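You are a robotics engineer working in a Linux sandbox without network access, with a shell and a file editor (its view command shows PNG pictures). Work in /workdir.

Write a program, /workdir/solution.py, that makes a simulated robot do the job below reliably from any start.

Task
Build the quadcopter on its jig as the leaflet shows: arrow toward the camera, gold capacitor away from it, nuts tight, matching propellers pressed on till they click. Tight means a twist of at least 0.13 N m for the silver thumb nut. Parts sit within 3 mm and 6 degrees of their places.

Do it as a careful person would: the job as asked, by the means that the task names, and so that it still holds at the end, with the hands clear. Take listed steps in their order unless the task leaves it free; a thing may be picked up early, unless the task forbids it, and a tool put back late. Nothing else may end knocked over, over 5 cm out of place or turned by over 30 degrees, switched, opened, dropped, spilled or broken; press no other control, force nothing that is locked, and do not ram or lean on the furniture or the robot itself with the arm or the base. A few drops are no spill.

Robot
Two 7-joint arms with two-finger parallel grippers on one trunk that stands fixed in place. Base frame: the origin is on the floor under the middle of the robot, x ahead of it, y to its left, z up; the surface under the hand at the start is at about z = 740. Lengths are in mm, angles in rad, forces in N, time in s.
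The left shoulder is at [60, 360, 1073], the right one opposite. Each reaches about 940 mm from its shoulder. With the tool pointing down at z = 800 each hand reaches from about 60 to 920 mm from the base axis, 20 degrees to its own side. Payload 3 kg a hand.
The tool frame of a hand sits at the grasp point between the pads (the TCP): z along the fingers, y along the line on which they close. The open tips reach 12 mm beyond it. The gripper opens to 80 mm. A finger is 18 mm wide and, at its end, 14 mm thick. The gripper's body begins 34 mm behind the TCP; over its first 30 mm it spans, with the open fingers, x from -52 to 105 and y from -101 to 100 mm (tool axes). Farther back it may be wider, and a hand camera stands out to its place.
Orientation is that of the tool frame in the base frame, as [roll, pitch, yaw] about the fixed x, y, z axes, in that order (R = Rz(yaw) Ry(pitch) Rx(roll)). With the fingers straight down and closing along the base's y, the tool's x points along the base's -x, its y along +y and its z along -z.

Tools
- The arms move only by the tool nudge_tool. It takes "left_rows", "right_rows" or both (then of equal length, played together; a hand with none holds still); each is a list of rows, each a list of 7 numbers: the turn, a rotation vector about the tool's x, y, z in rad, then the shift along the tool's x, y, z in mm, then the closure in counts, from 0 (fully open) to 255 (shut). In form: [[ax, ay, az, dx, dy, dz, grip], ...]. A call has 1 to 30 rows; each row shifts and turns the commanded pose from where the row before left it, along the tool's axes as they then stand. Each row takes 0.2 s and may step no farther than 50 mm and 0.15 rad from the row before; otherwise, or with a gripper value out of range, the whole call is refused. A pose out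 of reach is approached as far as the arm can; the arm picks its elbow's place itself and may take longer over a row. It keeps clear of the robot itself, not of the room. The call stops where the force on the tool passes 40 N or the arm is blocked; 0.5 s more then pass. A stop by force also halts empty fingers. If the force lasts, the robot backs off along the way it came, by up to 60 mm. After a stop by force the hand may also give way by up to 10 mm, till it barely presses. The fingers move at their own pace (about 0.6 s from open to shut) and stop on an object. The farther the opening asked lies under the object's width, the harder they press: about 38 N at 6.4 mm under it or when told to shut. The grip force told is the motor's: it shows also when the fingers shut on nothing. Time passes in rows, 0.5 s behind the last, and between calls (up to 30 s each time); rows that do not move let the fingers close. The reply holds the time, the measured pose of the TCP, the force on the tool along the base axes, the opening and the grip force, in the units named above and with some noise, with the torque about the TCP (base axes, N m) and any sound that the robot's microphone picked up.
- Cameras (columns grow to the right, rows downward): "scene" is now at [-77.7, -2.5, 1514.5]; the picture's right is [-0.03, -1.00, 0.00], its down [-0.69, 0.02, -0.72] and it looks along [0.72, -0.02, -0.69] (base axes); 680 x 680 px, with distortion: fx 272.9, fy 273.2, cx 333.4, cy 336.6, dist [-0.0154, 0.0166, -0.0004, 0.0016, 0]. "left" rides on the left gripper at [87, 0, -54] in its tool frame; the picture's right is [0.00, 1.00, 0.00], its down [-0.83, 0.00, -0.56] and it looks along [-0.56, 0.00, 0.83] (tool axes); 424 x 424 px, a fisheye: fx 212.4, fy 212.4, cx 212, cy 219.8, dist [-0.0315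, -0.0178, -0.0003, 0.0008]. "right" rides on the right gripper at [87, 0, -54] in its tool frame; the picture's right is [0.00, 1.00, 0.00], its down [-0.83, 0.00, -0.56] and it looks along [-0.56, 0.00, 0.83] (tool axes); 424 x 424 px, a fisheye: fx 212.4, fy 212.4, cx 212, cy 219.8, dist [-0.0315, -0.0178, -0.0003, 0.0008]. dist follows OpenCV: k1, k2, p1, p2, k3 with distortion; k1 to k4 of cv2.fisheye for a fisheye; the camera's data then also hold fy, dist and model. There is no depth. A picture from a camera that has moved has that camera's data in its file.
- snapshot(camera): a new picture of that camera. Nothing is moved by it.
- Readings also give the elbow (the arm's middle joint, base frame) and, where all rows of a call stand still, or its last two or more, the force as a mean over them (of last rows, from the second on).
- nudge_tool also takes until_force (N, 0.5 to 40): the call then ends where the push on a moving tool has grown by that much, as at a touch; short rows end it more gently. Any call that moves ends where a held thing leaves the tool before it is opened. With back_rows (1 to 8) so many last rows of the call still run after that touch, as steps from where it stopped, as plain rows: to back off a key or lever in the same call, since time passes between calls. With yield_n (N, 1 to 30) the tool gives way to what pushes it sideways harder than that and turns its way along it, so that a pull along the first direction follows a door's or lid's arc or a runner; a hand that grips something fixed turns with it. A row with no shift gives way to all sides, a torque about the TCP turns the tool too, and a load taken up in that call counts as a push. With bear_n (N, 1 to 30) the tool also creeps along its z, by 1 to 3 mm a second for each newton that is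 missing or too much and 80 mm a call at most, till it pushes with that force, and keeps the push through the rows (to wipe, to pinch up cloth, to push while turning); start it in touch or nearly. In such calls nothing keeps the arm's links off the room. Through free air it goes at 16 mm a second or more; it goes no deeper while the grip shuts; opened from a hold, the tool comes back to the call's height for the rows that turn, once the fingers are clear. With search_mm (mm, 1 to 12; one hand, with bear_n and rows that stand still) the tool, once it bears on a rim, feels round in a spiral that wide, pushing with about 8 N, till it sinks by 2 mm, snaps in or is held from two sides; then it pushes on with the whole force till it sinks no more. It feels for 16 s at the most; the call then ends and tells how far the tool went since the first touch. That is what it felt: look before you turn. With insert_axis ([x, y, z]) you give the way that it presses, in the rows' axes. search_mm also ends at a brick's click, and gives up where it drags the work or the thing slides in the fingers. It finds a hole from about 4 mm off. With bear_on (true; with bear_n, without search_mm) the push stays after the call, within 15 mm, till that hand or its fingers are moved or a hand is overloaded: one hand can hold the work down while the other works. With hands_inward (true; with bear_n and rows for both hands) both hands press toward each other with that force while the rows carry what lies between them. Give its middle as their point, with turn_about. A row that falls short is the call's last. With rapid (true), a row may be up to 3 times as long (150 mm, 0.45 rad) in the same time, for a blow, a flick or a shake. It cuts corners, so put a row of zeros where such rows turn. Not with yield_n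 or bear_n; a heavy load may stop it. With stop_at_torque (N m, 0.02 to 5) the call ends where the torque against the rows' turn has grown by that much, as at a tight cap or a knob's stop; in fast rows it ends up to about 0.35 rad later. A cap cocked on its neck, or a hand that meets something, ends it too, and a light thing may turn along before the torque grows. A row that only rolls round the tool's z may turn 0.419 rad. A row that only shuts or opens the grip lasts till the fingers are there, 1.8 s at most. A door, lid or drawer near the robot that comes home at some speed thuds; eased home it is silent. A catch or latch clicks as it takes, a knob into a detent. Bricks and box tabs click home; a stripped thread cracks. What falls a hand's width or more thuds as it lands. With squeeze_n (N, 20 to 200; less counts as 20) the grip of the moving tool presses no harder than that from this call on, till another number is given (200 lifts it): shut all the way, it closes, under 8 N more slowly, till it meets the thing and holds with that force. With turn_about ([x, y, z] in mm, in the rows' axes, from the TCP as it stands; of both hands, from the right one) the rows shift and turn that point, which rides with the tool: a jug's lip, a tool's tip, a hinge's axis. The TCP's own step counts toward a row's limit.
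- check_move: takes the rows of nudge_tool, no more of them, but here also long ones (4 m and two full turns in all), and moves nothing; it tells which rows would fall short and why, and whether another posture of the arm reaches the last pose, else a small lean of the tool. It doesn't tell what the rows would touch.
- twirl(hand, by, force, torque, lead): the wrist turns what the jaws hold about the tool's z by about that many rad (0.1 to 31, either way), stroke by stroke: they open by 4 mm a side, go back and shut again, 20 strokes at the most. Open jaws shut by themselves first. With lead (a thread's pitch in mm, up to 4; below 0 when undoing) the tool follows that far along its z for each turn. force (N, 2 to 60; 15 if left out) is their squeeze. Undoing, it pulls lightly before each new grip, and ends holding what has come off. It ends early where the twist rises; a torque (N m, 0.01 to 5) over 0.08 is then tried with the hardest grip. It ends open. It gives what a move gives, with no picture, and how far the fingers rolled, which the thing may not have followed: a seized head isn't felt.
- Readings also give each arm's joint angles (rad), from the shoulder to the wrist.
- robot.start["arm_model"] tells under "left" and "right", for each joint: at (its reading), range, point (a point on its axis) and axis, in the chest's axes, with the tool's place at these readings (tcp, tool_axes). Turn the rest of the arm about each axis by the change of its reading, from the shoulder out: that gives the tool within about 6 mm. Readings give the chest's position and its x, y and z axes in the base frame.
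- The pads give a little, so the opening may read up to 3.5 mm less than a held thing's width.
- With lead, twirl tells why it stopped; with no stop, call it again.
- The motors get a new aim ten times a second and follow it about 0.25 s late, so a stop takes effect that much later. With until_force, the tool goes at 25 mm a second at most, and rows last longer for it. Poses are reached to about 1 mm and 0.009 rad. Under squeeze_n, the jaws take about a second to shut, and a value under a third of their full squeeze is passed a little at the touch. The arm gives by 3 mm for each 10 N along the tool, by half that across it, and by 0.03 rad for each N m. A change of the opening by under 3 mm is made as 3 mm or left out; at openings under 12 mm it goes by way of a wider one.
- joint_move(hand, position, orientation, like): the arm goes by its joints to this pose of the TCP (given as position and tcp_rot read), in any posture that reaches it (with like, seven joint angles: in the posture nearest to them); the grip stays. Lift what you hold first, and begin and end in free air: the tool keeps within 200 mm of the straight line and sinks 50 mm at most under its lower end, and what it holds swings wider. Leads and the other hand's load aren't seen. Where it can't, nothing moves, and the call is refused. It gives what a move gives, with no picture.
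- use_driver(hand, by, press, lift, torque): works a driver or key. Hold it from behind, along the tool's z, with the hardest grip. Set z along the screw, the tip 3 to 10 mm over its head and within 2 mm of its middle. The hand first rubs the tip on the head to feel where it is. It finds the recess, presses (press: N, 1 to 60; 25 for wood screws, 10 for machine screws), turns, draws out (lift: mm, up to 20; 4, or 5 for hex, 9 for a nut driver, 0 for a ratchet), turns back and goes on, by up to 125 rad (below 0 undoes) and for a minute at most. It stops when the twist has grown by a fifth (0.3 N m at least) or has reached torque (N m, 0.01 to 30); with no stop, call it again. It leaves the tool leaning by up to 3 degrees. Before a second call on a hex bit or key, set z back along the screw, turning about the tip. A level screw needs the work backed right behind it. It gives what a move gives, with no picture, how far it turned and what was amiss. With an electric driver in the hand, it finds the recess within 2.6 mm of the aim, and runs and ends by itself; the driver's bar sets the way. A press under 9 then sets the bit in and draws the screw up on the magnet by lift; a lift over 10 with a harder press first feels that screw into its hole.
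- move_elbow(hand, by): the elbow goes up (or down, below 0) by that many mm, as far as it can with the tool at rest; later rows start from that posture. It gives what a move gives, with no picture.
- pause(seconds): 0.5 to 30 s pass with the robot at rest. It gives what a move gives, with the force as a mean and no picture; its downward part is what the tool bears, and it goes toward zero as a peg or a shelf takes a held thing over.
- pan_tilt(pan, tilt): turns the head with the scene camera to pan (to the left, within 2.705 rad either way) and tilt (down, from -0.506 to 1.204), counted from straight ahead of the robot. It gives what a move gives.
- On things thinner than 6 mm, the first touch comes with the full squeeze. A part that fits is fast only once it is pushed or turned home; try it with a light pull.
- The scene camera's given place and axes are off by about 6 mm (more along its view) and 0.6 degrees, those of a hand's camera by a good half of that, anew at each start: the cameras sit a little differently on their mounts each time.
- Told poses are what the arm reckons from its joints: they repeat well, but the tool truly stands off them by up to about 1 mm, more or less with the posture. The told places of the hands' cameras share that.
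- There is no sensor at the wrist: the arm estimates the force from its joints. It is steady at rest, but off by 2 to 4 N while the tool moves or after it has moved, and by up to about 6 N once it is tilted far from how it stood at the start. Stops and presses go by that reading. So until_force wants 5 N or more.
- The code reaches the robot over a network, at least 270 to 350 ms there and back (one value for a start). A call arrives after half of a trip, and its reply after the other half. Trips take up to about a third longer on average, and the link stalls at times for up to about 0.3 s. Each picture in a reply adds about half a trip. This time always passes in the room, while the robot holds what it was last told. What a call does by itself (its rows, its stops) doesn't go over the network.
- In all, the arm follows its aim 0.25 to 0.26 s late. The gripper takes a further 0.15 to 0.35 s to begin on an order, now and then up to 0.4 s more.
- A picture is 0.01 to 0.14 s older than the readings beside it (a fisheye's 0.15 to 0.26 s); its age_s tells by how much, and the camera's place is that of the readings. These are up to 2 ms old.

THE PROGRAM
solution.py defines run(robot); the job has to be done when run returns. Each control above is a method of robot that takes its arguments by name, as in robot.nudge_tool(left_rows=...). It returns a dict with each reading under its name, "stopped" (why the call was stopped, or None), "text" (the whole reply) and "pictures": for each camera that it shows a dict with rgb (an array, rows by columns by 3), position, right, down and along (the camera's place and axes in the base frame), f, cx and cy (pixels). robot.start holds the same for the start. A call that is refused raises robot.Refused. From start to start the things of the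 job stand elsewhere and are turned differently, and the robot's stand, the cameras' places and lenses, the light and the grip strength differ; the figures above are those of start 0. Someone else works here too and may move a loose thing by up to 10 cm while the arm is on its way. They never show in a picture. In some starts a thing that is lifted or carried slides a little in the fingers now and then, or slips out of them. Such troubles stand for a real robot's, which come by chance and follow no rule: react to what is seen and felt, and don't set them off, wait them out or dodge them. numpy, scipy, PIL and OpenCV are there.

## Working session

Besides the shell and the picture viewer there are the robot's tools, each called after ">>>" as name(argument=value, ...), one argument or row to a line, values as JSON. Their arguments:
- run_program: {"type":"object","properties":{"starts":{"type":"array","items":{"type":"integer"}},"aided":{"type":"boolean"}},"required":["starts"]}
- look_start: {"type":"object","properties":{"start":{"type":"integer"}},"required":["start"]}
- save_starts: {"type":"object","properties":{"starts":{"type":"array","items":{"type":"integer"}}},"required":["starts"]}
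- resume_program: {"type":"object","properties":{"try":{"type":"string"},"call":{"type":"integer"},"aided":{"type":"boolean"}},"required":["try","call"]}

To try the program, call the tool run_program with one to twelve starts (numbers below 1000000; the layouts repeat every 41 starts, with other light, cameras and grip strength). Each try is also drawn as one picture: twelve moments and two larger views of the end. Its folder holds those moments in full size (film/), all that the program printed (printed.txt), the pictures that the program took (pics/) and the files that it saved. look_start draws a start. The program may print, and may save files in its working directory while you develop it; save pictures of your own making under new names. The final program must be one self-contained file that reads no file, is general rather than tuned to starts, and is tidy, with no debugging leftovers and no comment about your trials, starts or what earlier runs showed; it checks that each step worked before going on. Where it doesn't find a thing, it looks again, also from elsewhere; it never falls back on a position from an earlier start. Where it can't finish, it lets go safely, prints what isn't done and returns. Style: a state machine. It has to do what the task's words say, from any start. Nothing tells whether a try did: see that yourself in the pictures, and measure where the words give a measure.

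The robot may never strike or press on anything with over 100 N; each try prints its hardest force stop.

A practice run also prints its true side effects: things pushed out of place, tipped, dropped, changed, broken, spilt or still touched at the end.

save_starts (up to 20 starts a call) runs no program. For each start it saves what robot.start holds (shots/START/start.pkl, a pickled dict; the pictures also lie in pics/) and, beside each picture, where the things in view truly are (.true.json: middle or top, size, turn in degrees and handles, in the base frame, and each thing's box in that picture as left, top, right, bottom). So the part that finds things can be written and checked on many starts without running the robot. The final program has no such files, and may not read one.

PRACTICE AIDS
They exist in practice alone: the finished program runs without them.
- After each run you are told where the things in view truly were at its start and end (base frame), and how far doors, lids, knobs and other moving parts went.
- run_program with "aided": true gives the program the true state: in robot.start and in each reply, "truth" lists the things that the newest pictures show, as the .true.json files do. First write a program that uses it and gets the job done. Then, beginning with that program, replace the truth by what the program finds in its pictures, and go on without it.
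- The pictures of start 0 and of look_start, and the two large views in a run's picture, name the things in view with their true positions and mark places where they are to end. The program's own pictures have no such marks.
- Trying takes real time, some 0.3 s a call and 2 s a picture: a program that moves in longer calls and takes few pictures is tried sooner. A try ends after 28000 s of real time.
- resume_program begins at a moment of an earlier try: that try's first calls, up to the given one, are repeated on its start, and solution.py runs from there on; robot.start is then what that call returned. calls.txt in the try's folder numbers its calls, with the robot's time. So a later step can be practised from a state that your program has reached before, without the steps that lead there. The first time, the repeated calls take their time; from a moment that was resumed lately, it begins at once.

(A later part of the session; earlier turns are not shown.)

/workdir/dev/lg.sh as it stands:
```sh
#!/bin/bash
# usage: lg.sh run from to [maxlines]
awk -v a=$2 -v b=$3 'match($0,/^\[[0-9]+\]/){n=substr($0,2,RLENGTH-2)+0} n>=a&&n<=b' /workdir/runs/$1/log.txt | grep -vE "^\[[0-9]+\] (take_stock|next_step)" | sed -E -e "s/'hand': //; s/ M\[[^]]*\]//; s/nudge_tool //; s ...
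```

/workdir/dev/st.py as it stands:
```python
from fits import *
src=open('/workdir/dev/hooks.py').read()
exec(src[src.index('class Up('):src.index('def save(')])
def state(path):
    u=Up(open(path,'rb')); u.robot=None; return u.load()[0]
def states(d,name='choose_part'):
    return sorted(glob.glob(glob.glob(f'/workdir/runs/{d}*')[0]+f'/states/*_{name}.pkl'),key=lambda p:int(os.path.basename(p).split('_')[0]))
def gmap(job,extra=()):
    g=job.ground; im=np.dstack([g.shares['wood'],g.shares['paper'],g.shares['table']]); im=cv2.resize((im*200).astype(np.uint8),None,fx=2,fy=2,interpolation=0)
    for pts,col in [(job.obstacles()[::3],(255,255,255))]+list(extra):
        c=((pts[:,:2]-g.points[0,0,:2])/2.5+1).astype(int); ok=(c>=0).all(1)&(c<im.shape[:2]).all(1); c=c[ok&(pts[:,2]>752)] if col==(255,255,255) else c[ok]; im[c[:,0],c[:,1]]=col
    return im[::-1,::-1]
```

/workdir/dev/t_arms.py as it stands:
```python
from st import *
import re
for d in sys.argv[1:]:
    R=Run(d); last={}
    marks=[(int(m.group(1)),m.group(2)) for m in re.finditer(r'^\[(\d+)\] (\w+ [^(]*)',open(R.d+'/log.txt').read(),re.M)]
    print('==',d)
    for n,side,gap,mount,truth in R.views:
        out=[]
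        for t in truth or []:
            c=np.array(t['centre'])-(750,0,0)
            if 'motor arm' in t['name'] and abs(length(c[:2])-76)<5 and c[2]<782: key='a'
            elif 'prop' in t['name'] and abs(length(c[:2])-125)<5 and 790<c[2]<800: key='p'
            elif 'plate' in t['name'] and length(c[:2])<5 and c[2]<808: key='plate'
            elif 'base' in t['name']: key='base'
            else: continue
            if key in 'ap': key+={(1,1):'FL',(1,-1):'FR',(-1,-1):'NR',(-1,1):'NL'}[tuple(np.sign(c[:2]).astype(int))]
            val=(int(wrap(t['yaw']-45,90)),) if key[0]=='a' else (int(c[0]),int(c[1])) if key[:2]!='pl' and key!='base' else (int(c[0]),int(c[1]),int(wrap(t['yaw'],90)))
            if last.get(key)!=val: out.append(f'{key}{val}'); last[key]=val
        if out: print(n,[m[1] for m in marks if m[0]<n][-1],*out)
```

```bash
cd /workdir && W=190 dev/lg.sh 024_start53 308 1000 400 | grep -vE "uf: 7|^ refine \['(thumb|jig)|^ plan|^ held|part vs|measure_part|choose_part|grasp|carry|align|insert|let_go|inspect" | sed -E "s/-> p\[[^]]*\] F\[[^]]*\] g29[^ ]*//; s/'(left|right)', //" | head -150; cd dev; python3 t_arms.py 024_start53 | tr -d , | head -40
```

```text
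[341] run_down far left nut
 #343 twirl {'by': 31, 'force': 8.0, 'lead': 0.8}  {'fingers rolled': '19.548', 'strokes': '7'}
 NUT [(814.0, -146.0)] (19.548, False) [(812.0, 177.0)]
 #345 twirl {'by': 24.552000000000003, 'force': 8.0, 'lead': 0.8}  {'stopped': 'it turns too hard, or the strokes slip, at about 0
 NUT (18.274, False) [(809.0, 176.0)]
 #347 twirl {'by': 6.277999999999997, 'force': 8.0, 'lead': 0.8}  {'fingers rolled': '6.283', 'strokes': '5'}
 NUT (6.283, False) [(809.0, 174.0)]
[381] run_down far right nut
 #383 twirl {'by': 31, 'force': 8.0, 'lead': 0.8}  {'fingers rolled': '20.246', 'strokes': '7'}
 NUT [(814.0, -172.0)] (20.246, False) [(812.0, 112.0)]
 #385 twirl {'by': 23.854000000000003, 'force': 8.0, 'lead': 0.8} -> p[781.1, -32.4, 818.0] F[1.1, 1.5, -0.6] g28.8/0.2 {'stopped': 'it turns too hard, or the strokes slip, at about
 NUT (18.134, False) [(809.0, 146.0)]
 #387 twirl {'by': 5.720000000000004, 'force': 8.0, 'lead': 0.8}  {'fingers rolled': '5.725', 'strokes': '5'}
 NUT (5.725, False) [(809.0, 144.0)]
[424] run_down near right nut
 #426 twirl {'by': 31, 'force': 8.0, 'lead': 0.8}  {'fingers rolled': '17.802', 'strokes': '7'}
 NUT [] (17.802, False) []
 #428 twirl {'by': 26.298000000000002, 'force': 8.0, 'lead': 0.8}  {'fingers rolled': '18.85', 'strokes': '7'}
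 NUT (18.85, False) []
 #430 twirl {'by': 7.447999999999999, 'force': 8.0, 'lead': 0.8}  {'stopped': 'it turns too hard, or the strokes slip, at about 
 NUT (1.641, False) []
 #432 twirl {'by': 4.447999999999999, 'force': 8.0, 'lead': 0.8}  {'fingers rolled': '4.451', 'strokes': '3'}
 NUT (4.451, False) []
[475] run_down near left nut
 #477 twirl {'by': 31, 'force': 8.0, 'lead': 0.8}  {'fingers rolled': '19.373', 'strokes': '7'}
 NUT [(814.0, -166.0)] (19.373, False) [(812.0, 163.0)]
 #479 twirl {'by': 24.727, 'force': 8.0, 'lead': 0.8} -> p[718.0, 31.9, 818.9] F[1.1, 0.1, -0.8] g28.8/0.0 {'stopped': 'it turns too hard, or the strokes slip, at about 0.31 N m', 'f
 NUT (18.274, False) [(809.0, 155.0)]
 #481 twirl {'by': 6.452999999999994, 'force': 8.0, 'lead': 0.8}  {'fingers rolled': '6.458', 'strokes': '3'}
 NUT (6.458, False) [(809.0, 152.0)]
[485] true_up far right propeller
 refine ['green motor arm'] [490, 494, 497] d [-0.41 1.47 -0.21 -0. -0. 0.79] at [837.08 88.43 762.09 45.68] tilt 0 agreed 0.77
 refine ['orange motor arm'] [490, 494, 497] d [-0.19 2.84 0.22 -0. 0. 1.13] at [837.23 -89.09 761.74 -45.5 ] tilt 0 agreed 0.86
 refine ['green motor arm'] [490, 494, 497] d [ 0.31 -2.63 0.11 -0. 0.01 -1.26] at [ 659.35 -86.87 762.46 -136.11] tilt 0 agreed 0.89
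 refine ['orange motor arm'] [490, 494, 497] d [-0.47 -3.28 0.29 0. 0. -2.08] at [664.64 90.61 762.28 132.76] tilt 0 agreed 0.91
 refine ['frame'] [490, 494, 497] d [ 0.33 0.18 0.62 -0. 0.01 -0.8 ] at [749.71 -0.26 740.35 -0.87] tilt 0 agreed 0.76
 crooked [(array([837.08, 88.43]), np.float64(2.8)), (array([664.64, 90.61]), np.float64(-2.2))]
 TRUTH [('orange', [698.0, 55.0], 133.0), ('green ', [695.0, -53.0], -136.0), ('orange', [803.0, -54.0], -45.0), ('green ', [803.0, 54.0], 46.0), ('top pl', [750.0, 0.0], -91.0)]
[497] turn_arm far right propeller
 #498 {} -> p[668.2, 93.5, 825.8] F[2.0, 0.6, 1.6] g40.8/0.1 {}
 #499 {} -> p[667.6, 93.6, 824.1] F[2.4, 0.4, 1.6] g40.8/0.1 {}
 #500 {} -> p[667.6, 93.6, 824.2] F[2.7, 0.4, 1.6] g40.8/0.1 {}
 #503 {} -> p[667.7, 93.3, 784.3] F[1.6, 0.7, 2.8] g27.0/34.7 {}
 #504 {} -> p[667.1, 93.0, 784.6] F[3.9, 2.1, 1.2] g27.0/33.8 {}
 #505 {} -> p[666.4, 92.5, 784.6] F[6.0, 2.5, 1.1] g27.0/33.8 {}
 #506 {} -> p[665.8, 92.0, 784.5] F[7.1, 2.3, 0.3] g27.0/33.3 {}
 #507 {} -> p[666.0, 92.0, 784.5] F[3.4, 1.9, 0.8] g27.0/34.7 {}
 #508 {} -> p[666.1, 92.0, 784.5] F[2.8, 0.4, 1.2] g40.0/0.0 {}
 #509 {} -> p[665.8, 91.7, 826.1] F[2.7, 0.9, 2.0] g40.0/0.0 {}
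[509] turn_arm far right propeller
 #510 {} -> p[833.9, 89.2, 824.9] F[2.5, 1.3, 0.3] g40.0/0.0 {}
 #511 {} -> p[834.2, 90.2, 824.8] F[2.3, 0.8, -0.1] g40.0/0.0 {}
 #512 {} -> p[835.0, 90.4, 824.7] F[2.4, 1.1, 0.2] g40.0/0.2 {}
 #513 {} -> p[835.1, 90.3, 825.0] F[2.6, 1.2, 0.2] g40.0/0.0 {}
 #514 {} -> p[834.3, 90.5, 824.6] F[2.5, 1.0, 0.4] g40.0/0.1 {}
 #517 {} -> p[834.3, 90.7, 784.2] F[3.5, 0.5, 0.2] g27.0/34.1 {}
 #518 {} -> p[835.1, 90.2, 784.0] F[1.6, 2.4, 0.7] g27.0/33.7 {}
 #519 {} -> p[835.4, 90.0, 784.0] F[-1.4, 5.7, 1.4] g27.0/34.0 {}
 #520 {} -> p[836.0, 89.6, 784.4] F[-4.4, 5.9, 2.6] g27.0/33.7 {}
 #521 {} -> p[836.2, 89.4, 784.4] F[-7.0, 8.7, 3.3] g27.0/33.9 {}
 #522 {} -> p[836.4, 89.2, 784.4] F[-10.8, 10.9, 3.6] g27.0/34.1 {}
 #523 {} -> p[836.1, 89.4, 784.4] F[1.5, 4.0, 1.0] g27.0/33.8 {}
 #524 {} -> p[836.0, 88.7, 783.9] F[2.3, 0.7, 0.8] g40.2/0.1 {}
 #525 {} -> p[836.2, 89.0, 825.5] F[3.1, 2.1, -0.2] g40.2/0.0 {}
[525] true_up far right propeller
 refine ['green motor arm'] [528, 533, 536] d [-0.02 -0. -0.08 -0. -0. 0.15] at [837.07 88.41 762.01 45.83] tilt 0 agreed 0.77
 refine ['orange motor arm'] [528, 533, 536] d [-0.19 -0.01 -0.05 -0. 0. 0.06] at [837.09 -88.96 761.69 -45.44] tilt 0 agreed 0.91
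 refine ['green motor arm'] [528, 533, 536] d [-0.13 -0.13 0. -0. 0.01 -0.04] at [ 659.35 -86.69 762.47 -136.15] tilt 0 agreed 0.90
 refine ['orange motor arm'] [528, 533, 536] d [ 0.14 -0.16 -0.03 0. 0. -0.03] at [664.66 90.82 762.24 132.73] tilt 0 agreed 0.90
 refine ['frame'] [528, 533, 536] d [ 0.54 0.34 0.48 -0. 0.01 -0.87] at [749.93 -0.1 740.21 -0.95] tilt 0 agreed 0.80
 crooked [(array([837.07, 88.41]), np.float64(3.0)), (array([664.66, 90.82]), np.float64(-1.9))]
 TRUTH [('orange', [698.0, 55.0], 133.0), ('green ', [695.0, -53.0], -136.0), ('orange', [803.0, -54.0], -45.0), ('green ', [803.0, 54.0], 46.0), ('top pl', [750.0, 0.0], -91.0)]
[536] turn_arm far right propeller
 #537 {} -> p[668.1, 93.5, 825.2] F[3.5, 0.2, 1.7] g40.0/0.1 {}
 #538 {} -> p[667.6, 93.7, 824.9] F[3.4, -0.6, 0.6] g40.0/0.0 {}
 #541 {} -> p[667.6, 93.5, 785.4] F[4.9, -1.7, 2.0] g27.0/33.7 {}
 #542 {} -> p[667.4, 93.3, 785.4] F[5.0, 0.7, 2.0] g27.0/33.7 {}
 #543 {} -> p[666.5, 92.7, 785.5] F[6.4, 1.2, 2.1] g27.0/34.2 {}
 #544 {} -> p[666.0, 92.1, 785.5] F[6.7, 2.4, 2.9] g27.0/34.1 {}
 #545 {} -> p[666.0, 91.9, 785.5] F[3.4, 0.8, 2.5] g27.0/33.7 {}
 #546 {} -> p[665.7, 91.9, 784.7] F[3.8, -0.2, -0.1] g40.0/0.0 {}
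 #547 {} -> p[665.7, 91.7, 826.8] F[2.5, 1.1, 0.2] g40.0/0.1 {}
[547] turn_arm far right propeller
 #548 {} -> p[834.3, 89.4, 824.6] F[2.6, 1.5, 0.4] g40.0/0.0 {}
 #549 {} -> p[834.0, 90.6, 823.9] F[2.8, 1.8, 0.3] g40.0/0.0 {}
 #550 {} -> p[834.0, 90.5, 823.9] F[2.6, 1.9, 0.1] g40.0/0.1 {}
 #553 {} -> p[834.5, 90.6, 784.1] F[4.2, 1.2, 3.0] g27.0/34.2 {}
 #554 {} -> p[835.1, 90.4, 784.1] F[2.6, 2.4, 4.1] g27.0/34.6 {}
 #555 {} -> p[835.6, 90.2, 784.1] F[-0.6, 5.3, 5.0] g27.0/34.5 {}
 #556 {} -> p[836.3, 89.6, 784.2] F[-1.3, 5.5, 5.9] g27.0/33.2 {}
 #557 {} -> p[836.5, 89.4, 784.2] F[-2.6, 7.7, 6.6] g27.0/34.0 {}
 #558 {} -> p[836.7, 89.3, 784.2] F[-7.6, 9.6, 7.5] g27.0/34.3 {}
 #559 {} -> p[836.8, 89.1, 784.2] F[-13.2, 12.9, 9.1] g27.0/33.8 {}
 #560 {} -> p[836.6, 89.3, 784.2] F[2.9, 2.9, 4.9] g27.0/33.8 {}
 #561 {} -> p[836.3, 89.5, 784.1] F[4.5, 1.2, 1.3] g40.2/0.1 {}
 #562 {} -> p[836.6, 88.2, 824.7] F[3.0, 1.3, 1.4] g40.2/0.1 {}
[562] true_up far right propeller
 refine ['green motor arm'] [567, 570, 574] d [ 0.03 -0.12 -0.07 -0. 0. -0.01] at [837.17 88.35 761.94 45.83] tilt 0 agreed 0.75
 refine ['orange motor arm'] [567, 570, 574] d [ 0.09 0.17 0.07 -0. 0. -0.01] at [837.28 -88.91 761.76 -45.45] tilt 0 agreed 0.84
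 refine ['green motor arm'] [567, 570, 574] d [ 0.12 0.33 -0.18 -0. 0. 0.1 ] at [ 659.49 -87.01 762.28 -136.05] tilt 0 agreed 0.89
 refine ['orange motor arm'] [567, 570, 574] d [ 0.02 -0.03 -0.44 0. 0. 0.02] at [664.67 90.86 761.8 132.75] tilt 0 agreed 0.89
 refine ['frame'] [567, 570, 574] d [ 0.45 0.23 0.41 -0. 0.01 -0.77] at [749.84 -0.21 740.14 -0.84] tilt 0 agreed 0.78
 crooked [(array([837.17, 88.35]), np.float64(2.7)), (array([664.67, 90.86]), np.float64(-2.3))]
 TRUTH [('orange', [698.0, 55.0], 133.0), ('green ', [695.0, -53.0], -136.0), ('orange', [803.0, -54.0], -45.0), ('green ', [803.0, 54.0], 46.0), ('top pl', [750.0, 0.0], -91.0)]
[574] turn_arm far right propeller
 #575 {} -> p[667.6, 94.0, 824.9] F[2.9, 1.7, 1.0] g40.0/0.1 {}
 #576 {} -> p[667.5, 94.1, 824.7] F[2.7, 1.6, 0.2] g40.0/0.1 {}
 #577 {} -> p[667.5, 94.1, 824.7] F[2.8, 1.7, 0.2] g40.0/0.2 {}
 #580 {} -> p[667.7, 93.5, 784.8] F[1.2, 0.8, 2.6] g27.0/34.1 {}
 #581 {} -> p[667.0, 92.8, 784.8] F[2.7, 1.7, 2.6] g27.0/34.7 {}
 #582 {} -> p[666.2, 92.2, 785.0] F[5.0, 2.3, 2.1] g27.0/33.7 {}
 #583 {} -> p[665.8, 91.8, 784.9] F[7.0, 3.0, 1.6] g27.0/34.4 {}
 #584 {} -> p[666.0, 91.9, 784.9] F[3.4, 0.9, 1.9] g27.0/34.4 {}
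 #585 {} -> p[666.1, 92.0, 784.9] F[2.4, 0.0, 1.4] g40.0/0.0 {}
 #586 {} -> p[665.7, 92.2, 826.1] F[1.3, 1.7, 1.5] g40.0/0.1 {}
[586] turn_arm far right propeller
 #587 {} -> p[833.7, 89.4, 825.0] F[2.7, 1.4, 0.5] g40.0/0.1 {}
 #588 {} -> p[834.1, 90.1, 824.7] F[2.8, 1.4, 0.0] g40.0/0.1 {}
 #589 {} -> p[834.1, 90.0, 824.8] F[2.6, 1.5, 0.2] g40.0/0.1 {}
 #590 {} -> p[834.3, 91.1, 823.8] F[2.4, 1.4, 0.4] g40.0/0.0 {}
 #591 {} -> p[834.3, 90.9, 823.8] F[2.2, 1.5, 0.5] g40.0/0.1 {}
 #594 {} -> p[834.7, 90.6, 784.4] F[2.5, 0.3, 1.2] g27.0/34.5 {}
 #595 {} -> p[835.3, 90.4, 784.4] F[2.6, 2.4, 0.9] g27.0/34.3 {}
 #596 {} -> p[835.7, 90.1, 784.4] F[-1.1, 5.6, 1.0] g27.0/34.2 {}
 #597 {} -> p[836.0, 89.7, 784.4] F[-3.2, 7.0, 1.1] g27.0/33.8 {}
 #598 {} -> p[836.2, 89.5, 784.4] F[-9.8, 9.3, 1.3] g27.0/33.7 {}
 #599 {} -> p[836.3, 89.4, 784.4] F[-11.7, 11.2, 2.5] g27.0/33.6 {}
 #600 {} -> p[836.1, 89.6, 784.4] F[2.1, 3.9, 0.4] g27.0/33.9 {}
 #601 {} -> p[836.1, 88.4, 784.5] F[2.5, 1.6, 0.9] g40.0/0.0 {}
 #602 {} -> p[836.2, 89.2, 825.7] F[2.6, 0.5, 1.0] g40.0/0.1 {}
[602] true_up far right propeller
 refine ['green motor arm'] [604, 608, 610] d [-0.11 -0.13 -0. 0. 0. -0.45] at [837.19 88.18 761.94 45.37] tilt 0 agreed 0.80
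 refine ['orange motor arm'] [604, 608, 610] d [ 0.02 -0.26 -0.03 -0. 0. 0.05] at [837.11 -89.1 761.73 -45.41] tilt 0 agreed 0.89
 refine ['green motor arm'] [604, 608, 610] d [-0.07 -0.18 0. -0. 0. -0.1 ] at [ 659.41 -86.84 762.29 -136.15] tilt 0 agreed 0.89
 refine ['orange motor arm'] [604, 608, 610] d [ 0.04 -0.05 0.26 0. 0.01 -0.07] at [664.68 90.92 762.06 132.68] tilt 0 agreed 0.89
 refine ['frame'] [604, 608, 610] d [ 0.57 0.25 0.31 -0. 0.01 -0.87] at [749.96 -0.19 740.04 -0.94] tilt 0 agreed 0.80
 crooked [(array([837.19, 88.18]), np.float64(2.9)), (array([664.68, 90.92]), np.float64(-2.1))]
 TRUTH [('orange', [698.0, 55.0], 133.0), ('green ', [695.0, -53.0], -136.0), ('orange', [803.0, -54.0], -45.0), ('green ', [803.0, 54.0], 46.0), ('top pl', [750.0, 0.0], -91.0)]
[610] turn_arm far right propeller
 #611 {} -> p[668.5, 93.3, 824.8] F[2.7, -0.2, 1.1] g40.0/0.0 {}
 #612 {} -> p[668.3, 93.2, 824.7] F[2.3, -0.4, 0.9] g40.0/0.1 {}
 #613 {} -> p[667.9, 93.5, 824.9] F[2.2, -0.5, 1.6] g40.0/0.0 {}
 #614 {} -> p[667.8, 93.8, 824.6] F[1.9, -0.3, 1.7] g40.0/0.1 {}
 #617 {} -> p[667.6, 93.4, 784.4] F[3.2, 0.4, 1.8] g27.0/33.7 {}
 #618 {} -> p[667.0, 93.1, 784.4] F[4.9, 1.3, 2.1] g27.0/34.0 {}
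 #619 {} -> p[666.6, 92.3, 784.6] F[5.7, 2.8, 1.6] g27.0/34.3 {}
 #620 {} -> p[665.6, 92.2, 784.5] F[8.2, 2.0, 1.5] g27.0/34.1 {}
 #621 {} -> p[665.9, 92.2, 784.5] F[5.6, 1.4, 1.6] g27.0/34.1 {}
 #622 {} -> p[666.9, 92.7, 784.7] F[3.1, 1.1, 1.3] g27.0/34.2 {}
 #623 {} -> p[667.0, 92.8, 784.8] F[4.0, 1.0, 1.2] g40.0/0.1 {}
== 024_start53
312 measure_part far left nut  aNL(-1) aNR(0) aFR(-2) aFL(0) plate(0 -1 0)
329 inspect far left nut  aNL(0)
336 measure_part far left nut  base(-5 0 0)
344 run_down far left nut  aNL(-1) aFR(-1) aFL(1) plate(0 0 0)
346 run_down far left nut  aNR(1) aFR(1) aFL(2) plate(1 0 0)
348 run_down far left nut  aNL(-2) aNR(0) aFR(0) aFL(1) plate(0 1 -1)
372 inspect far right nut  plate(0 0 0)
384 run_down far right nut  aFR(1) aFL(2) plate(1 0 0)
386 run_down far right nut  aNR(-1) aFR(0) aFL(1) plate(0 0 -1)
416 inspect near right nut  aNL(-1) aNR(0) aFR(1) aFL(2) plate(1 0 0)
431 run_down near right nut  aNL(-2) aNR(-1) aFR(0) aFL(1) plate(0 1 0)
433 run_down near right nut  plate(0 0 -1)
460 inspect near left nut  aNL(-1) aNR(0) aFL(2) plate(0 0 0)
478 run_down near left nut  aFR(1) plate(0 0 1)
480 run_down near left nut  aFL(3) plate(0 1 1)
482 run_down near left nut  aNL(-2) aNR(-1) aFR(0) aFL(1) plate(0 0 -1)
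702 tighten far left nut  plate(0 1 -1)
704 tighten far left nut  plate(0 0 -1)
750 tighten near right nut  aNR(0) aFL(2) plate(0 0 0)
752 tighten near right nut  aNL(-1) aFR(1)
754 tighten near right nut  aNL(-2) aNR(-1) aFR(0) aFL(1) plate(0 0 -1)
808 true_up far right propeller  plate(0 0 0)
```

```bash
cd /workdir && wc -l src/*.py && cat dev/mk.sh && ls runs | tail -30
```

```text
  166 src/a_geom.py
  301 src/b_models.py
  423 src/c_vision.py
  149 src/d_hand.py
  145 src/e_plan.py
  532 src/f_job.py
 1716 total
#!/bin/bash
# usage: mk.sh 'python code that updates CFG'
cd /workdir
cat src/*.py > solution.py
if [ "$1" != "final" ]; then python3 - "$1" <<'P'
import sys
open('/workdir/solution.py','a').write(open('/workdir/dev/hooks.py').read().replace('#CFG#',sys.argv[1]))
P
fi
python3 -m py_compile solution.py && rm -rf __pycache__
012_start4
012_start6
012_start8
014_start11
014_start7
014_start9
015_start8
016_start3
017_start44
017_start46
017_start56
017_start61
017_start71
017_start73
017_start76
017_start78
018_start61
019_start61
020_start53
020_start54
020_start57
020_start62
020_start65
020_start72
020_start73
020_start75
021_start62
022_start53
023_start53
024_start53
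```

```bash
cd /workdir && cat src/f_job.py
```

```text
# ---------------------------------------------------------------- the job

TABLE_GUESS = 740.0
HOVER = 5.0                     # of a part over the posts that take it
TOUCH, SIDE_PUSH, PRESS = 7.0, 14.0, 33.0       # N
SNUG, FIRM = 0.2, 0.35          # N m
THREAD_PITCH, THREAD_TURN = 0.8, 44.0       # mm a turn, and how many rad a nut has to go
LIGHT_GRIP = 8.0
# Where to try a part that doesn't go on at once, ahead of and beside where the pictures put its seat.
SHIFTS = [(0, 0), (-1.2, 0), (1.2, 0), (0, 1.1), (0, -1.1), (-2.2, 0), (2.2, 0)]
TRIES = 9
# Where to look over the table, for the left hand and mirrored for the right: x, y, heading, lean.
SURVEY = [(620, 70, 0, 0), (660, 250, 0, 0), (660, 440, 0, 0), (840, 410, 0, 0.35), (850, 190, 0, 0.35)]
WIDER_SURVEY = [(760, 170, -1.3, 0), (760, 380, -1.3, 0), (680, 560, 0, 0), (840, 550, 0, 0.35), (760, 380, 1.0, 0)]
# How to look at one place from all sides: heading, lean.
SIDES = [(0, 0.45), (0, 0), (1.2, 0), (-1.2, 0.25), (-1.9, 0), (-3.0, -0.1)]


class Job:
    """The state machine. Each state is a method that returns the next one."""

    def __init__(self, robot):
        self.robot = robot
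        self.hands = [Hand(robot, "left"), Hand(robot, "right")]
        self.hand = self.hands[0]
        self.steps = leaflet()
        self.table = TABLE_GUESS
        self.jig = self.ground = None
        self.loose = []
        self.step = self.thing = self.move = None
        self.held = None        # the part's pose in the tool's frame
        self.seat = None        # where it is to go, as the hand that holds it sees it
        self.lost = None        # where a part was last, that is now unaccounted for
        self.mishaps = []
        self.crooked = []       # the motor arms that are to be turned, with how far their motors are off
        self.clamping = self.trued = False
        self.tries = self.misses = 0

    def run(self):
        state = self.find_jig
        while state:
            try:
                state = state()
            except Dropped:
                state = self.recover
            except self.robot.Refused as refusal:
                print(f"The robot refused a call: {refusal}")
                state = None
        self.finish()

    # -------- what is known of the table

    def fixed(self):
        return [thing for thing in [self.jig] + [step.part for step in self.steps] if thing]

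    def scene(self, *without):
        return [thing.shape for thing in self.fixed() + self.loose if thing not in without]

    def surroundings(self, *without):
        points = [thing.frame for thing in self.fixed() + self.loose if thing not in without]
        points += [self.ground.wood(), self.ground.leaflet(self.jig.place[0, 3] + 115)]
        return Surroundings(np.vstack(points), self.table, self.mishaps)

    def base(self):
        return self.step.base.part if self.step.base else self.jig

    def target(self):
        return self.base().place @ self.step.seat

    def is_missing(self, kind):
        needed = sum(step.kind is kind and not step.part for step in self.steps)
        return needed > sum(thing.kind is kind for thing in self.loose)

    def is_seated(self, thing):
        seat = thing.kind.like(self.target(), thing.place)
        off = thing.middle - apply(seat, thing.kind.middle)
        return (length(off[:2]) < 2.7 and -5 < off[2] < self.step.play
                and length(step_of(inv(seat) @ thing.place)[3:]) < np.radians(5.5))

    def find_seated(self, views, place):
        """Take in a part that the views show on the present seat, about this place; tells whether there is one."""
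        kind = self.step.kind
        sideways = 2 if kind in ARMS.values() or self.step.base else 0.6
        place, agreed = refine(views, place, kind.solids, self.scene(), [0.6, sideways, 2, 0.01, 0.01, 0.02])
        thing = Thing(kind, righted(place, kind.middle))
        if agreed < 0.35 or not self.is_seated(thing):
            return False
        self.loose.append(thing)
        for view in views:
            view.explain([thing.shape])
        return True

    def review(self, views):
        """Account for the known things in the views, and forget those that are gone from their places."""
        for view in views:
            view.explain([thing.shape for thing in self.fixed()])
        for thing in list(self.loose):
            score = likeness([view for view in views if view.shows(thing.middle, 300)], thing.kind, thing.place)
            if score is not None and score < 0.08:
                self.loose.remove(thing)
        for view in views:
            view.explain([thing.shape for thing in self.loose])

    def add_missing(self, views):
        """Take in the parts that are unaccounted for, and the lie of the table."""
        for kind in filter(self.is_missing, KINDS):
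            self.loose += discover(views, kind, self.scene(), self.table, tumbled=self.tries and kind is self.step.kind)
        for view in views:
            self.ground.add(view)

    def rests(self, thing):
        """The stations on the bare table where a part can be set down, cheapest first."""
        kind, surroundings = thing.kind, self.surroundings(thing)
        room = self.ground.bare(surroundings.points)
        spots = self.ground.points[::4, ::4][room[::4, ::4] > 25]
        costs = (4 + 100 / room[self.ground.cells(spots)]
                 + (length(spots - thing.middle) + length(spots - self.target()[:3, 3])) / 200)
        for number, yaw in itertools.product(np.argsort(costs), np.arange(0, kind.period or 0.1, np.pi / 4)):
            place = flat(*spots[number], yaw) @ pose(-kind.middle * (1, 1, 0))
            if room[self.ground.cells(apply(place, kind.frame))].min() > 14:
                yield Station(kind, place, surroundings, costs[number])

    # -------- moves that several states make

    def park(self, hand):
        goal = tool_pose((640, 590 * hand.sign, self.table + 250), 0)
        if length((hand.tool - goal)[:3, 3]) > 20 and hand.travel(goal, self.table + 150):
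            hand.unwind()

    def travel(self, hand, goal):
        """Go there over all that lies on the table, with the other hand out of the way."""
        self.park(self.hands[hand is self.hands[0]])
        top = max([self.table + BOLT_TOP] + [thing.frame[:, 2].max() for thing in self.fixed() + self.loose])
        bulk = [solid.corners for solid in hand_hull(SHUT, round(hand.opening))]
        if hand.load:
            bulk.append(apply(self.held, self.thing.kind.frame))
        lowest = min((np.vstack(bulk) @ tool[2, :3]).min() for tool in (hand.aim, goal))
        return hand.travel(goal, top - lowest + (13 if hand.load else 40), pace=25 if hand.load else 40)

    def is_free(self, hand, tool, surroundings):
        return hand.spare_reach(tool) > 3 and surroundings.clearance(tool, SHUT, round(hand.opening)) > 8

    def tour(self, hand, tools):
        """The views from these poses."""
        hand.opening, views = OPEN, []
        for tool in tools:
            if self.ground is None or self.is_free(hand, tool, self.surroundings()):
                self.travel(hand, tool)
                views.append(hand.look())
        return views

    def overlook(self, hand, vantages):
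        return self.tour(hand, [looking_at((x, y * hand.sign, self.table), heading * hand.sign, lean, 255)
                                for x, y, heading, lean in vantages])

    def circle(self, hand, point, distance, sides=SIDES):
        middle = (*point[:2], self.table + FRAME_TOP)
        return self.tour(hand, [looking_at(middle, heading * hand.sign, lean, distance) for heading, lean in sides])

    def take_hold(self):
        """Lower the open fingers over the part and shut them; tells whether they are round it."""
        hand, pick = self.hand, self.move.pick
        hand.move(raised(pick, 40))
        if hand.move(raised(pick, 14), pace=5, until_force=TOUCH) and hand.move(pick, pace=2, until_force=TOUCH):
            hand.settle(pick)
        if length((hand.tool - pick)[:3, 3]) < 3.5:
            hand.set_fingers(SHUT)
        return abs(hand.gap - self.move.grip.width + 1) < 3

    def back_off(self):
        """Open the fingers a little, and lift the hand straight up."""
        self.hand.set_fingers(self.move.grip.opening)
        self.hand.move(raised(self.hand.aim, 42), pace=14)

    def holding(self, place):
        """The tool's pose that has the held part at this place."""
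        return self.thing.kind.like(place, self.move.put @ self.held) @ inv(self.held)

    def above_seat(self):
        return (self.hand.tool @ self.held)[2, 3] - self.seat[2, 3]

    def retry(self, why, state=None):
        """Count a mishap, and go on with the given state or take the step up again from its start."""
        print(f"{self.step.name}: {why}")
        self.tries += 1
        return state or self.take_stock

    # -------- getting to know the place

    def find_jig(self):
        for vantage in [(750, 30, 0, 0.1)] + SURVEY + WIDER_SURVEY:
            for hand in self.hands:
                found = discover(self.overlook(hand, [vantage]), JIG, [], self.table)
                if found:
                    self.jig = Thing(JIG, flat(*found[0].place[:2, 3], self.table, yaw_of(found[0].place)))
                    return self.calibrate
        print("The jig is nowhere to be seen.")
        return None

    def calibrate(self):
        places = []
        for hand in self.hands:
            views = self.circle(hand, self.jig.place[:3, 3], 165)
            result = calibrate(views, self.jig.place)
            result = result or calibrate(views + self.circle(hand, self.jig.place[:3, 3], 200), self.jig.place)
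            if not result:
                print(f"The {hand.side} camera doesn't make out the jig.")
                return None
            hand.mount, self.jig.place = result
            places.append(self.jig.place)
        self.jig.place = places[0] @ step(step_of(inv(places[0]) @ places[1]) / 2)
        self.table = self.jig.place[2, 3]
        return self.survey

    def survey(self):
        views = [view for hand in self.hands[::-1] for view in self.overlook(hand, SURVEY)]
        self.ground = Ground(self.table)
        self.review(views)
        self.add_missing(views)
        return self.next_step

    # -------- finding a part

    def next_step(self):
        self.step = next((step for step in self.steps if not step.part), None)
        self.tries, self.lost, self.mishaps = 0, None, []
        if self.step and self.step.base and not self.trued:
            return self.true_up
        return self.step and self.take_stock

    def take_stock(self):
        return self.search if self.is_missing(self.step.kind) else self.choose_part

    def search(self):
        """Look from more and more places until all parts of the wanted kind are accounted for."""
        hands = sorted(self.hands, key=lambda hand: hand is not self.hand)
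        rounds = [(self.circle, hand, self.lost, 190) for hand in hands if self.lost is not None]
        rounds += [(self.overlook, hand, vantages) for vantages in (SURVEY, WIDER_SURVEY) for hand in hands]
        rounds += [(self.circle, hand, self.jig.place[:3, 3] + (0, 70 * hand.sign, 0), 190) for hand in hands]
        for look, *where in rounds:
            views = look(*where)
            self.review(views)
            near = [view for view in views if view.shows(self.target()[:3, 3], 260)]
            if near and not any(self.is_seated(thing) for thing in self.loose if thing.kind is self.step.kind):
                self.find_seated(near, raised(self.target(), self.step.play - 2.5))
            self.add_missing(views)
            if not self.is_missing(self.step.kind):
                break
        return self.choose_part

    def choose_part(self):
        """Settle which part goes on next and how, unless one sits on the seat already."""
        step_, target = self.step, self.target()
        things = sorted((thing for thing in self.loose if thing.kind is step_.kind),
                        key=lambda thing: length((thing.place - target)[:2, 3]))
        seated = things and self.is_seated(things[0])
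        if seated and step_.fast:
            step_.part = things[0]
            self.loose.remove(step_.part)
            return self.next_step
        if self.tries >= TRIES:
            return None
        choices = [(hand, grip) for grip in grips(step_.kind) for hand in self.hands]
        for self.thing in things[:1] if seated else things:
            surroundings = self.surroundings(self.thing)
            source, seat = (Station(step_.kind, place, surroundings) for place in (self.thing.place, target))
            if seated:
                # A nut is turned about the hand's axis, so only the upright grip will do.
                self.move = link(source, source, choices[:2] if step_.kind is NUT else choices, 90)
            else:
                self.move = plan(choices, source, seat, self.rests(self.thing), tilt_of(self.thing.place) < 0.02)
            if self.move:
                self.hand = self.move.hand
                return self.measure_part
        self.loose = [thing for thing in self.loose if thing not in things]
        self.tries += 2
        return self.retry("there is no way to take the part where it lies" if things else "the part isn't to be seen")

    def measure_part(self):
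        """Look at the part from two sides, the second time from right over the grip."""
        hand, thing, kind, move = self.hand, self.thing, self.thing.kind, self.move
        hand.opening = move.grip.opening
        above, surroundings = raised(move.pick, 45), self.surroundings()
        level = flat(0, 0, 0, heading_of(above))
        aside = [pose(apply(level, shift)) @ above for shift in
                 ((70, 0, 20), (50, 0, 45), (0, 60, 15), (0, -60, 15), (-15, 60, 40), (-15, -60, 40), (-50, 0, 20))]
        aside = next((tool for tool in aside if self.is_free(hand, tool, surroundings)), raised(above, 60))
        self.travel(hand, aside)
        views = [hand.look()]
        hand.move(pose((*above[:2, 3], aside[2, 3]), above[:3, :3]), above)
        views.append(hand.look())
        self.loose.remove(thing)
        self.review(views)
        sway = kind.sway * (tilt_of(thing.place) > 0.02)
        place, agreed = pinpoint(views, kind, [thing.place], self.scene(), self.table, sway)
        if agreed < AGREED or (likeness(views[-1:], kind, place) or 1) < 0.08:
            self.lost, state = thing.middle, self.retry("the part isn't where it was seen")
            self.add_missing(views)
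            return state
        place = raised(place, max(self.table - 0.3 - apply(place, kind.frame)[:, 2].min(), 0))
        pick = kind.like(place, thing.place) @ inv(thing.place) @ move.pick
        change, move.pick, thing.place = step_of(inv(move.pick) @ pick), pick, place
        self.loose.append(thing)
        for view in views:
            view.explain([thing.shape])
        self.add_missing(views)
        if np.abs(change / ([5] * 3 + [0.1] * 3)).max() > 1 or not self.is_clear(pick):
            return self.retry("the part lies differently than it seemed")
        return self.grasp

    def is_clear(self, pick):
        grip = self.move.grip
        return self.surroundings(self.thing).clearance(pick, grip.width, grip.opening) > -1.5

    # -------- moving a part

    def grasp(self):
        hand, thing, grip, pick = self.hand, self.thing, self.move.grip, self.move.pick
        if not self.take_hold():
            self.mishaps.append(pick)
            self.back_off()
            return self.retry("the fingers didn't get round the part as they should")
        self.held = inv(hand.tool) @ thing.kind.like(thing.place, pick @ inv(grip.tool))
        self.held[1, 3] = inv(grip.tool)[1, 3]
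        hand.load, self.misses = grip.width, 0
        self.loose.remove(thing)
        if self.is_seated(thing):
            self.seat = self.target()
            return self.press_home if self.step.base else self.tighten if self.clamping else self.run_down
        hand.move(raised(hand.aim, 12), pace=4)
        return self.set_down if self.move.aside else self.carry

    def recover(self):
        """Get the empty hand clear of where the part fell."""
        self.lost = self.hand.tool[:3, 3]
        self.back_off()
        return self.retry("the part slipped out of the fingers")

    def set_aside(self):
        """Find a rest for the part in the fingers."""
        self.thing.place = self.hand.tool @ self.held
        stances = (rest.stance(self.hand, self.move.grip) for rest in self.rests(self.thing))
        self.move.put = next(filter(None, stances), (0, self.move.pick))[1]
        return self.set_down

    def set_down(self):
        hand, put = self.hand, self.move.put
        self.travel(hand, raised(put, 16))
        if not hand.move(raised(put, 1), pace=1.5, until_force=TOUCH):
            hand.move(raised(hand.aim, 1.5))
        self.thing.place = put @ inv(self.move.grip.tool)
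        self.loose.append(self.thing)
        self.back_off()
        self.tries += 0.5
        return self.take_stock

    def carry(self):
        if self.travel(self.hand, raised(self.holding(self.target()), self.step.post + HOVER)):
            return self.align
        self.mishaps.append(self.move.put)
        return self.retry("the hand didn't get over the seat", self.set_aside)

    # -------- fitting a part

    def check_hold(self, view):
        """Bring the part's pose in the fingers up to date; tells whether it is still held squarely."""
        solids, place, pads = self.thing.kind.solids, view.tool @ self.held, view.tool @ pose((0, 0, 6))
        fits = [refine([view], place, solids, [], [0.3, 0.5, 0.3, 0.01, 0.01, 0.02], pads, (5, 3, 2))]
        for slide in (0, 3, 6):
            slid, agreed = refine([view], raised(place, -slide), solids, [], [1, 0.5, 2, 0.01, 0.06, 0.02], pads)
            fits.append((slid, agreed - 0.12))
        place, agreed = max(fits, key=lambda fit: fit[1])
        if agreed > 0.3:
            self.held = inv(view.tool) @ place
        return agreed > 0.3 and length(step_of(self.held @ self.move.grip.tool)[3:]) < 0.14

    def align(self):
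        """Put the part right over its posts, by pictures that show both."""
        hand, base, views = self.hand, self.base(), []
        start, spreads = hand.aim, [0.4] * 3 + [0.001] * 3
        if self.step.base:
            # The blades hide the motor, and its arm has some play on the bolt.
            spreads = [0.6, 2, 0.4, 0.001, 0.001, 0.02]
            for side in (22, -22):
                hand.move(raised(start @ pose((0, side, 0)), 6), pace=20)
                views.append(hand.look())
            hand.move(start, pace=20)
        views.append(hand.look())
        if not self.check_hold(views[-1]):
            return self.retry("the part has slid in the fingers", self.set_aside)
        for view in views:
            view.hand = view.tool, view.hand[1] + [solid.moved(self.held) for solid in self.thing.kind.solids]
        place, agreed = refine(views, base.place, base.kind.solids, self.scene(base), spreads)
        if self.step.base and agreed > AGREED:
            base.place = place
        self.seat = (place if agreed > AGREED else base.place) @ self.step.seat
        hover = raised(self.holding(self.seat), self.step.post + HOVER)
        hand.move(hover)
        hand.settle(hover)
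        return self.insert

    def sinks(self):
        """Lower the part again and again, so that a chamfer can lead it; tells whether it gets down to its seat."""
        stalls = 0
        while stalls < 2 and self.above_seat() > self.step.play:
            height = self.above_seat()
            self.hand.move(raised(self.hand.aim, -height - 2), pace=1.5, until_force=TOUCH)
            stalls += height - self.above_seat() < 0.5
        return stalls < 2

    def insert(self):
        """Lower the part onto its posts; where it lands on their tops, try it a little to each side."""
        hand, step_, start = self.hand, self.step, self.hand.aim
        for ahead, aside in SHIFTS:
            shifted = pose(apply(flat(0, 0, 0, heading_of(start)), (ahead, aside, 0))) @ start
            hand.settle(shifted)
            if self.sinks():
                return self.press_home if step_.base else self.let_go
            hand.move(raised(hand.aim, start[2, 3] - hand.aim[2, 3]), pace=3)
        self.misses += 1
        return self.retry("the part doesn't go down on its posts", self.align if self.misses < 2 else self.set_aside)

    def press_home(self):
        """Press the propeller down harder and harder till it clicks, giving way to what pushes sideways."""
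        hand = self.hand
        hand.heard = ""
        for _ in range(16):
            free = hand.move(pose((*0.08 * hand.force[:2], -2.5)) @ hand.aim, pace=1)
            if "snap" in hand.heard or hand.force[2] > PRESS or not free:
                break
        hand.stay(2)
        for _ in range(5):
            if hand.force[2] > TOUCH:
                hand.move(raised(hand.aim, 0.45 * hand.force[2]), pace=2)
        self.step.fast = "snap" in hand.heard
        return self.let_go if self.step.fast else self.retry("the propeller didn't click", self.let_go)

    def run_down(self):
        """Run the nut down with so light a grip that it leaves the motor arms movable."""
        total = 0
        while total < THREAD_TURN:
            rolled, _ = self.hand.twirl(by=min(THREAD_TURN - total + 0.1, 31), force=LIGHT_GRIP, lead=THREAD_PITCH)
            total += max(rolled, 3)
        self.step.fast = True
        return self.let_go

    def tighten(self):
        """Turn the nut till it has resisted twice in a row, then give it a last stroke with the hardest grip."""
        hand, total, stops = self.hand, 0, 0
        while total < 70 and stops < 2:
            rolled, resisted = hand.twirl(by=5 if stops else 31, force=30, torque=SNUG, lead=THREAD_PITCH)
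            total += max(rolled, 3)
            stops = (stops * (rolled < 1) + 1) * resisted
        if stops < 2:
            return self.retry("the nut doesn't get tight", self.let_go)
        hand.twirl(by=1.2, force=60, torque=FIRM)
        self.step.fast, self.step.play = True, 2.5
        return self.let_go

    def let_go(self):
        self.thing.place = raised(self.seat, np.clip(self.above_seat(), 0, self.step.play - 2.5))
        self.back_off()
        return self.inspect

    def inspect(self):
        """See where the part has ended."""
        if self.find_seated([self.hand.look()], self.thing.place):
            return self.choose_part
        self.lost = self.thing.middle
        return self.retry("the part doesn't seem to sit on its seat")

    # -------- setting the motor arms straight

    def true_up(self):
        """See how the motors stand: against the frame while the nuts are loose, and then against the jig."""
        arms = [step for step in self.steps if step.kind in ARMS.values()]
        views = self.circle(self.hand, self.jig.place[:3, 3], 200, SIDES[:3])
        for arm in arms:
            place, agreed = refine(views, arm.part.place, arm.kind.solids, self.scene(arm.part),
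                                   [0.6, 3, 0.4, 0.001, 0.001, 0.03])
            arm.part.place = place if agreed > AGREED else arm.part.place
        frame, _ = refine(views, self.jig.place, FRAME, self.scene(self.jig) + [(self.jig.place, STAND)],
                          [0.5, 0.5, 0.5, 0.001, 0.001, 0.02])
        offsets = [(inv((self.jig.place if self.clamping else frame) @ arm.seat) @ arm.part.place)[1, 3] for arm in arms]
        if self.clamping:
            offsets = [(max(offsets) + min(offsets)) / 2]
        self.crooked = [(arm.part, offset) for arm, offset in zip(arms, offsets) if abs(offset) > 1.3]
        self.tries += 1
        if self.crooked and self.tries <= 5:
            return self.turn_arm
        if not self.clamping:
            for step_ in self.steps:
                if step_.kind is NUT:
                    self.loose.append(step_.part)
                    step_.part, step_.fast = None, False
        self.clamping, self.trued = True, self.clamping
        return self.next_step

    def turn_arm(self):
        """Take a motor arm by its motor, and push it across by as much as it is off."""
        self.thing, offset = self.crooked.pop()
        station = Station(self.thing.kind, self.thing.place, self.surroundings(self.thing))
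        choices = [(hand, grip) for grip in grips(self.thing.kind) for hand in self.hands if grip.width > 20]
        self.move = link(station, station, choices, 90)
        if self.move:
            hand = self.hand = self.move.hand
            hand.opening = self.move.grip.opening
            if self.travel(hand, raised(self.move.pick, 40)) and self.take_hold():
                start, way = hand.tool, -np.sign(offset) * self.thing.place[:3, 1]
                for _ in range(16):
                    if (hand.tool - start)[:3, 3] @ way < abs(offset) - 0.3 and -hand.force @ way < SIDE_PUSH:
                        hand.move(pose(1.5 * way) @ hand.aim)
                for _ in range(3):
                    if -hand.force @ way > 4:
                        hand.move(pose(0.3 * (hand.force @ way) * way) @ hand.aim)
            self.back_off()
        return self.turn_arm if self.crooked else self.true_up

    def finish(self):
        hand = self.hand
        if hand.load:
            hand.load = 0
            hand.move(raised(hand.aim, self.table - hand.aim[2, 3]), pace=4, until_force=TOUCH)
            self.back_off()
        for hand in self.hands:
            self.park(hand)
        undone = [step.name for step in self.steps if not step.part]
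        print("Not done: " + ", ".join(undone) if undone else "The quadcopter is built.")


def run(robot):
    Job(robot).run()
```

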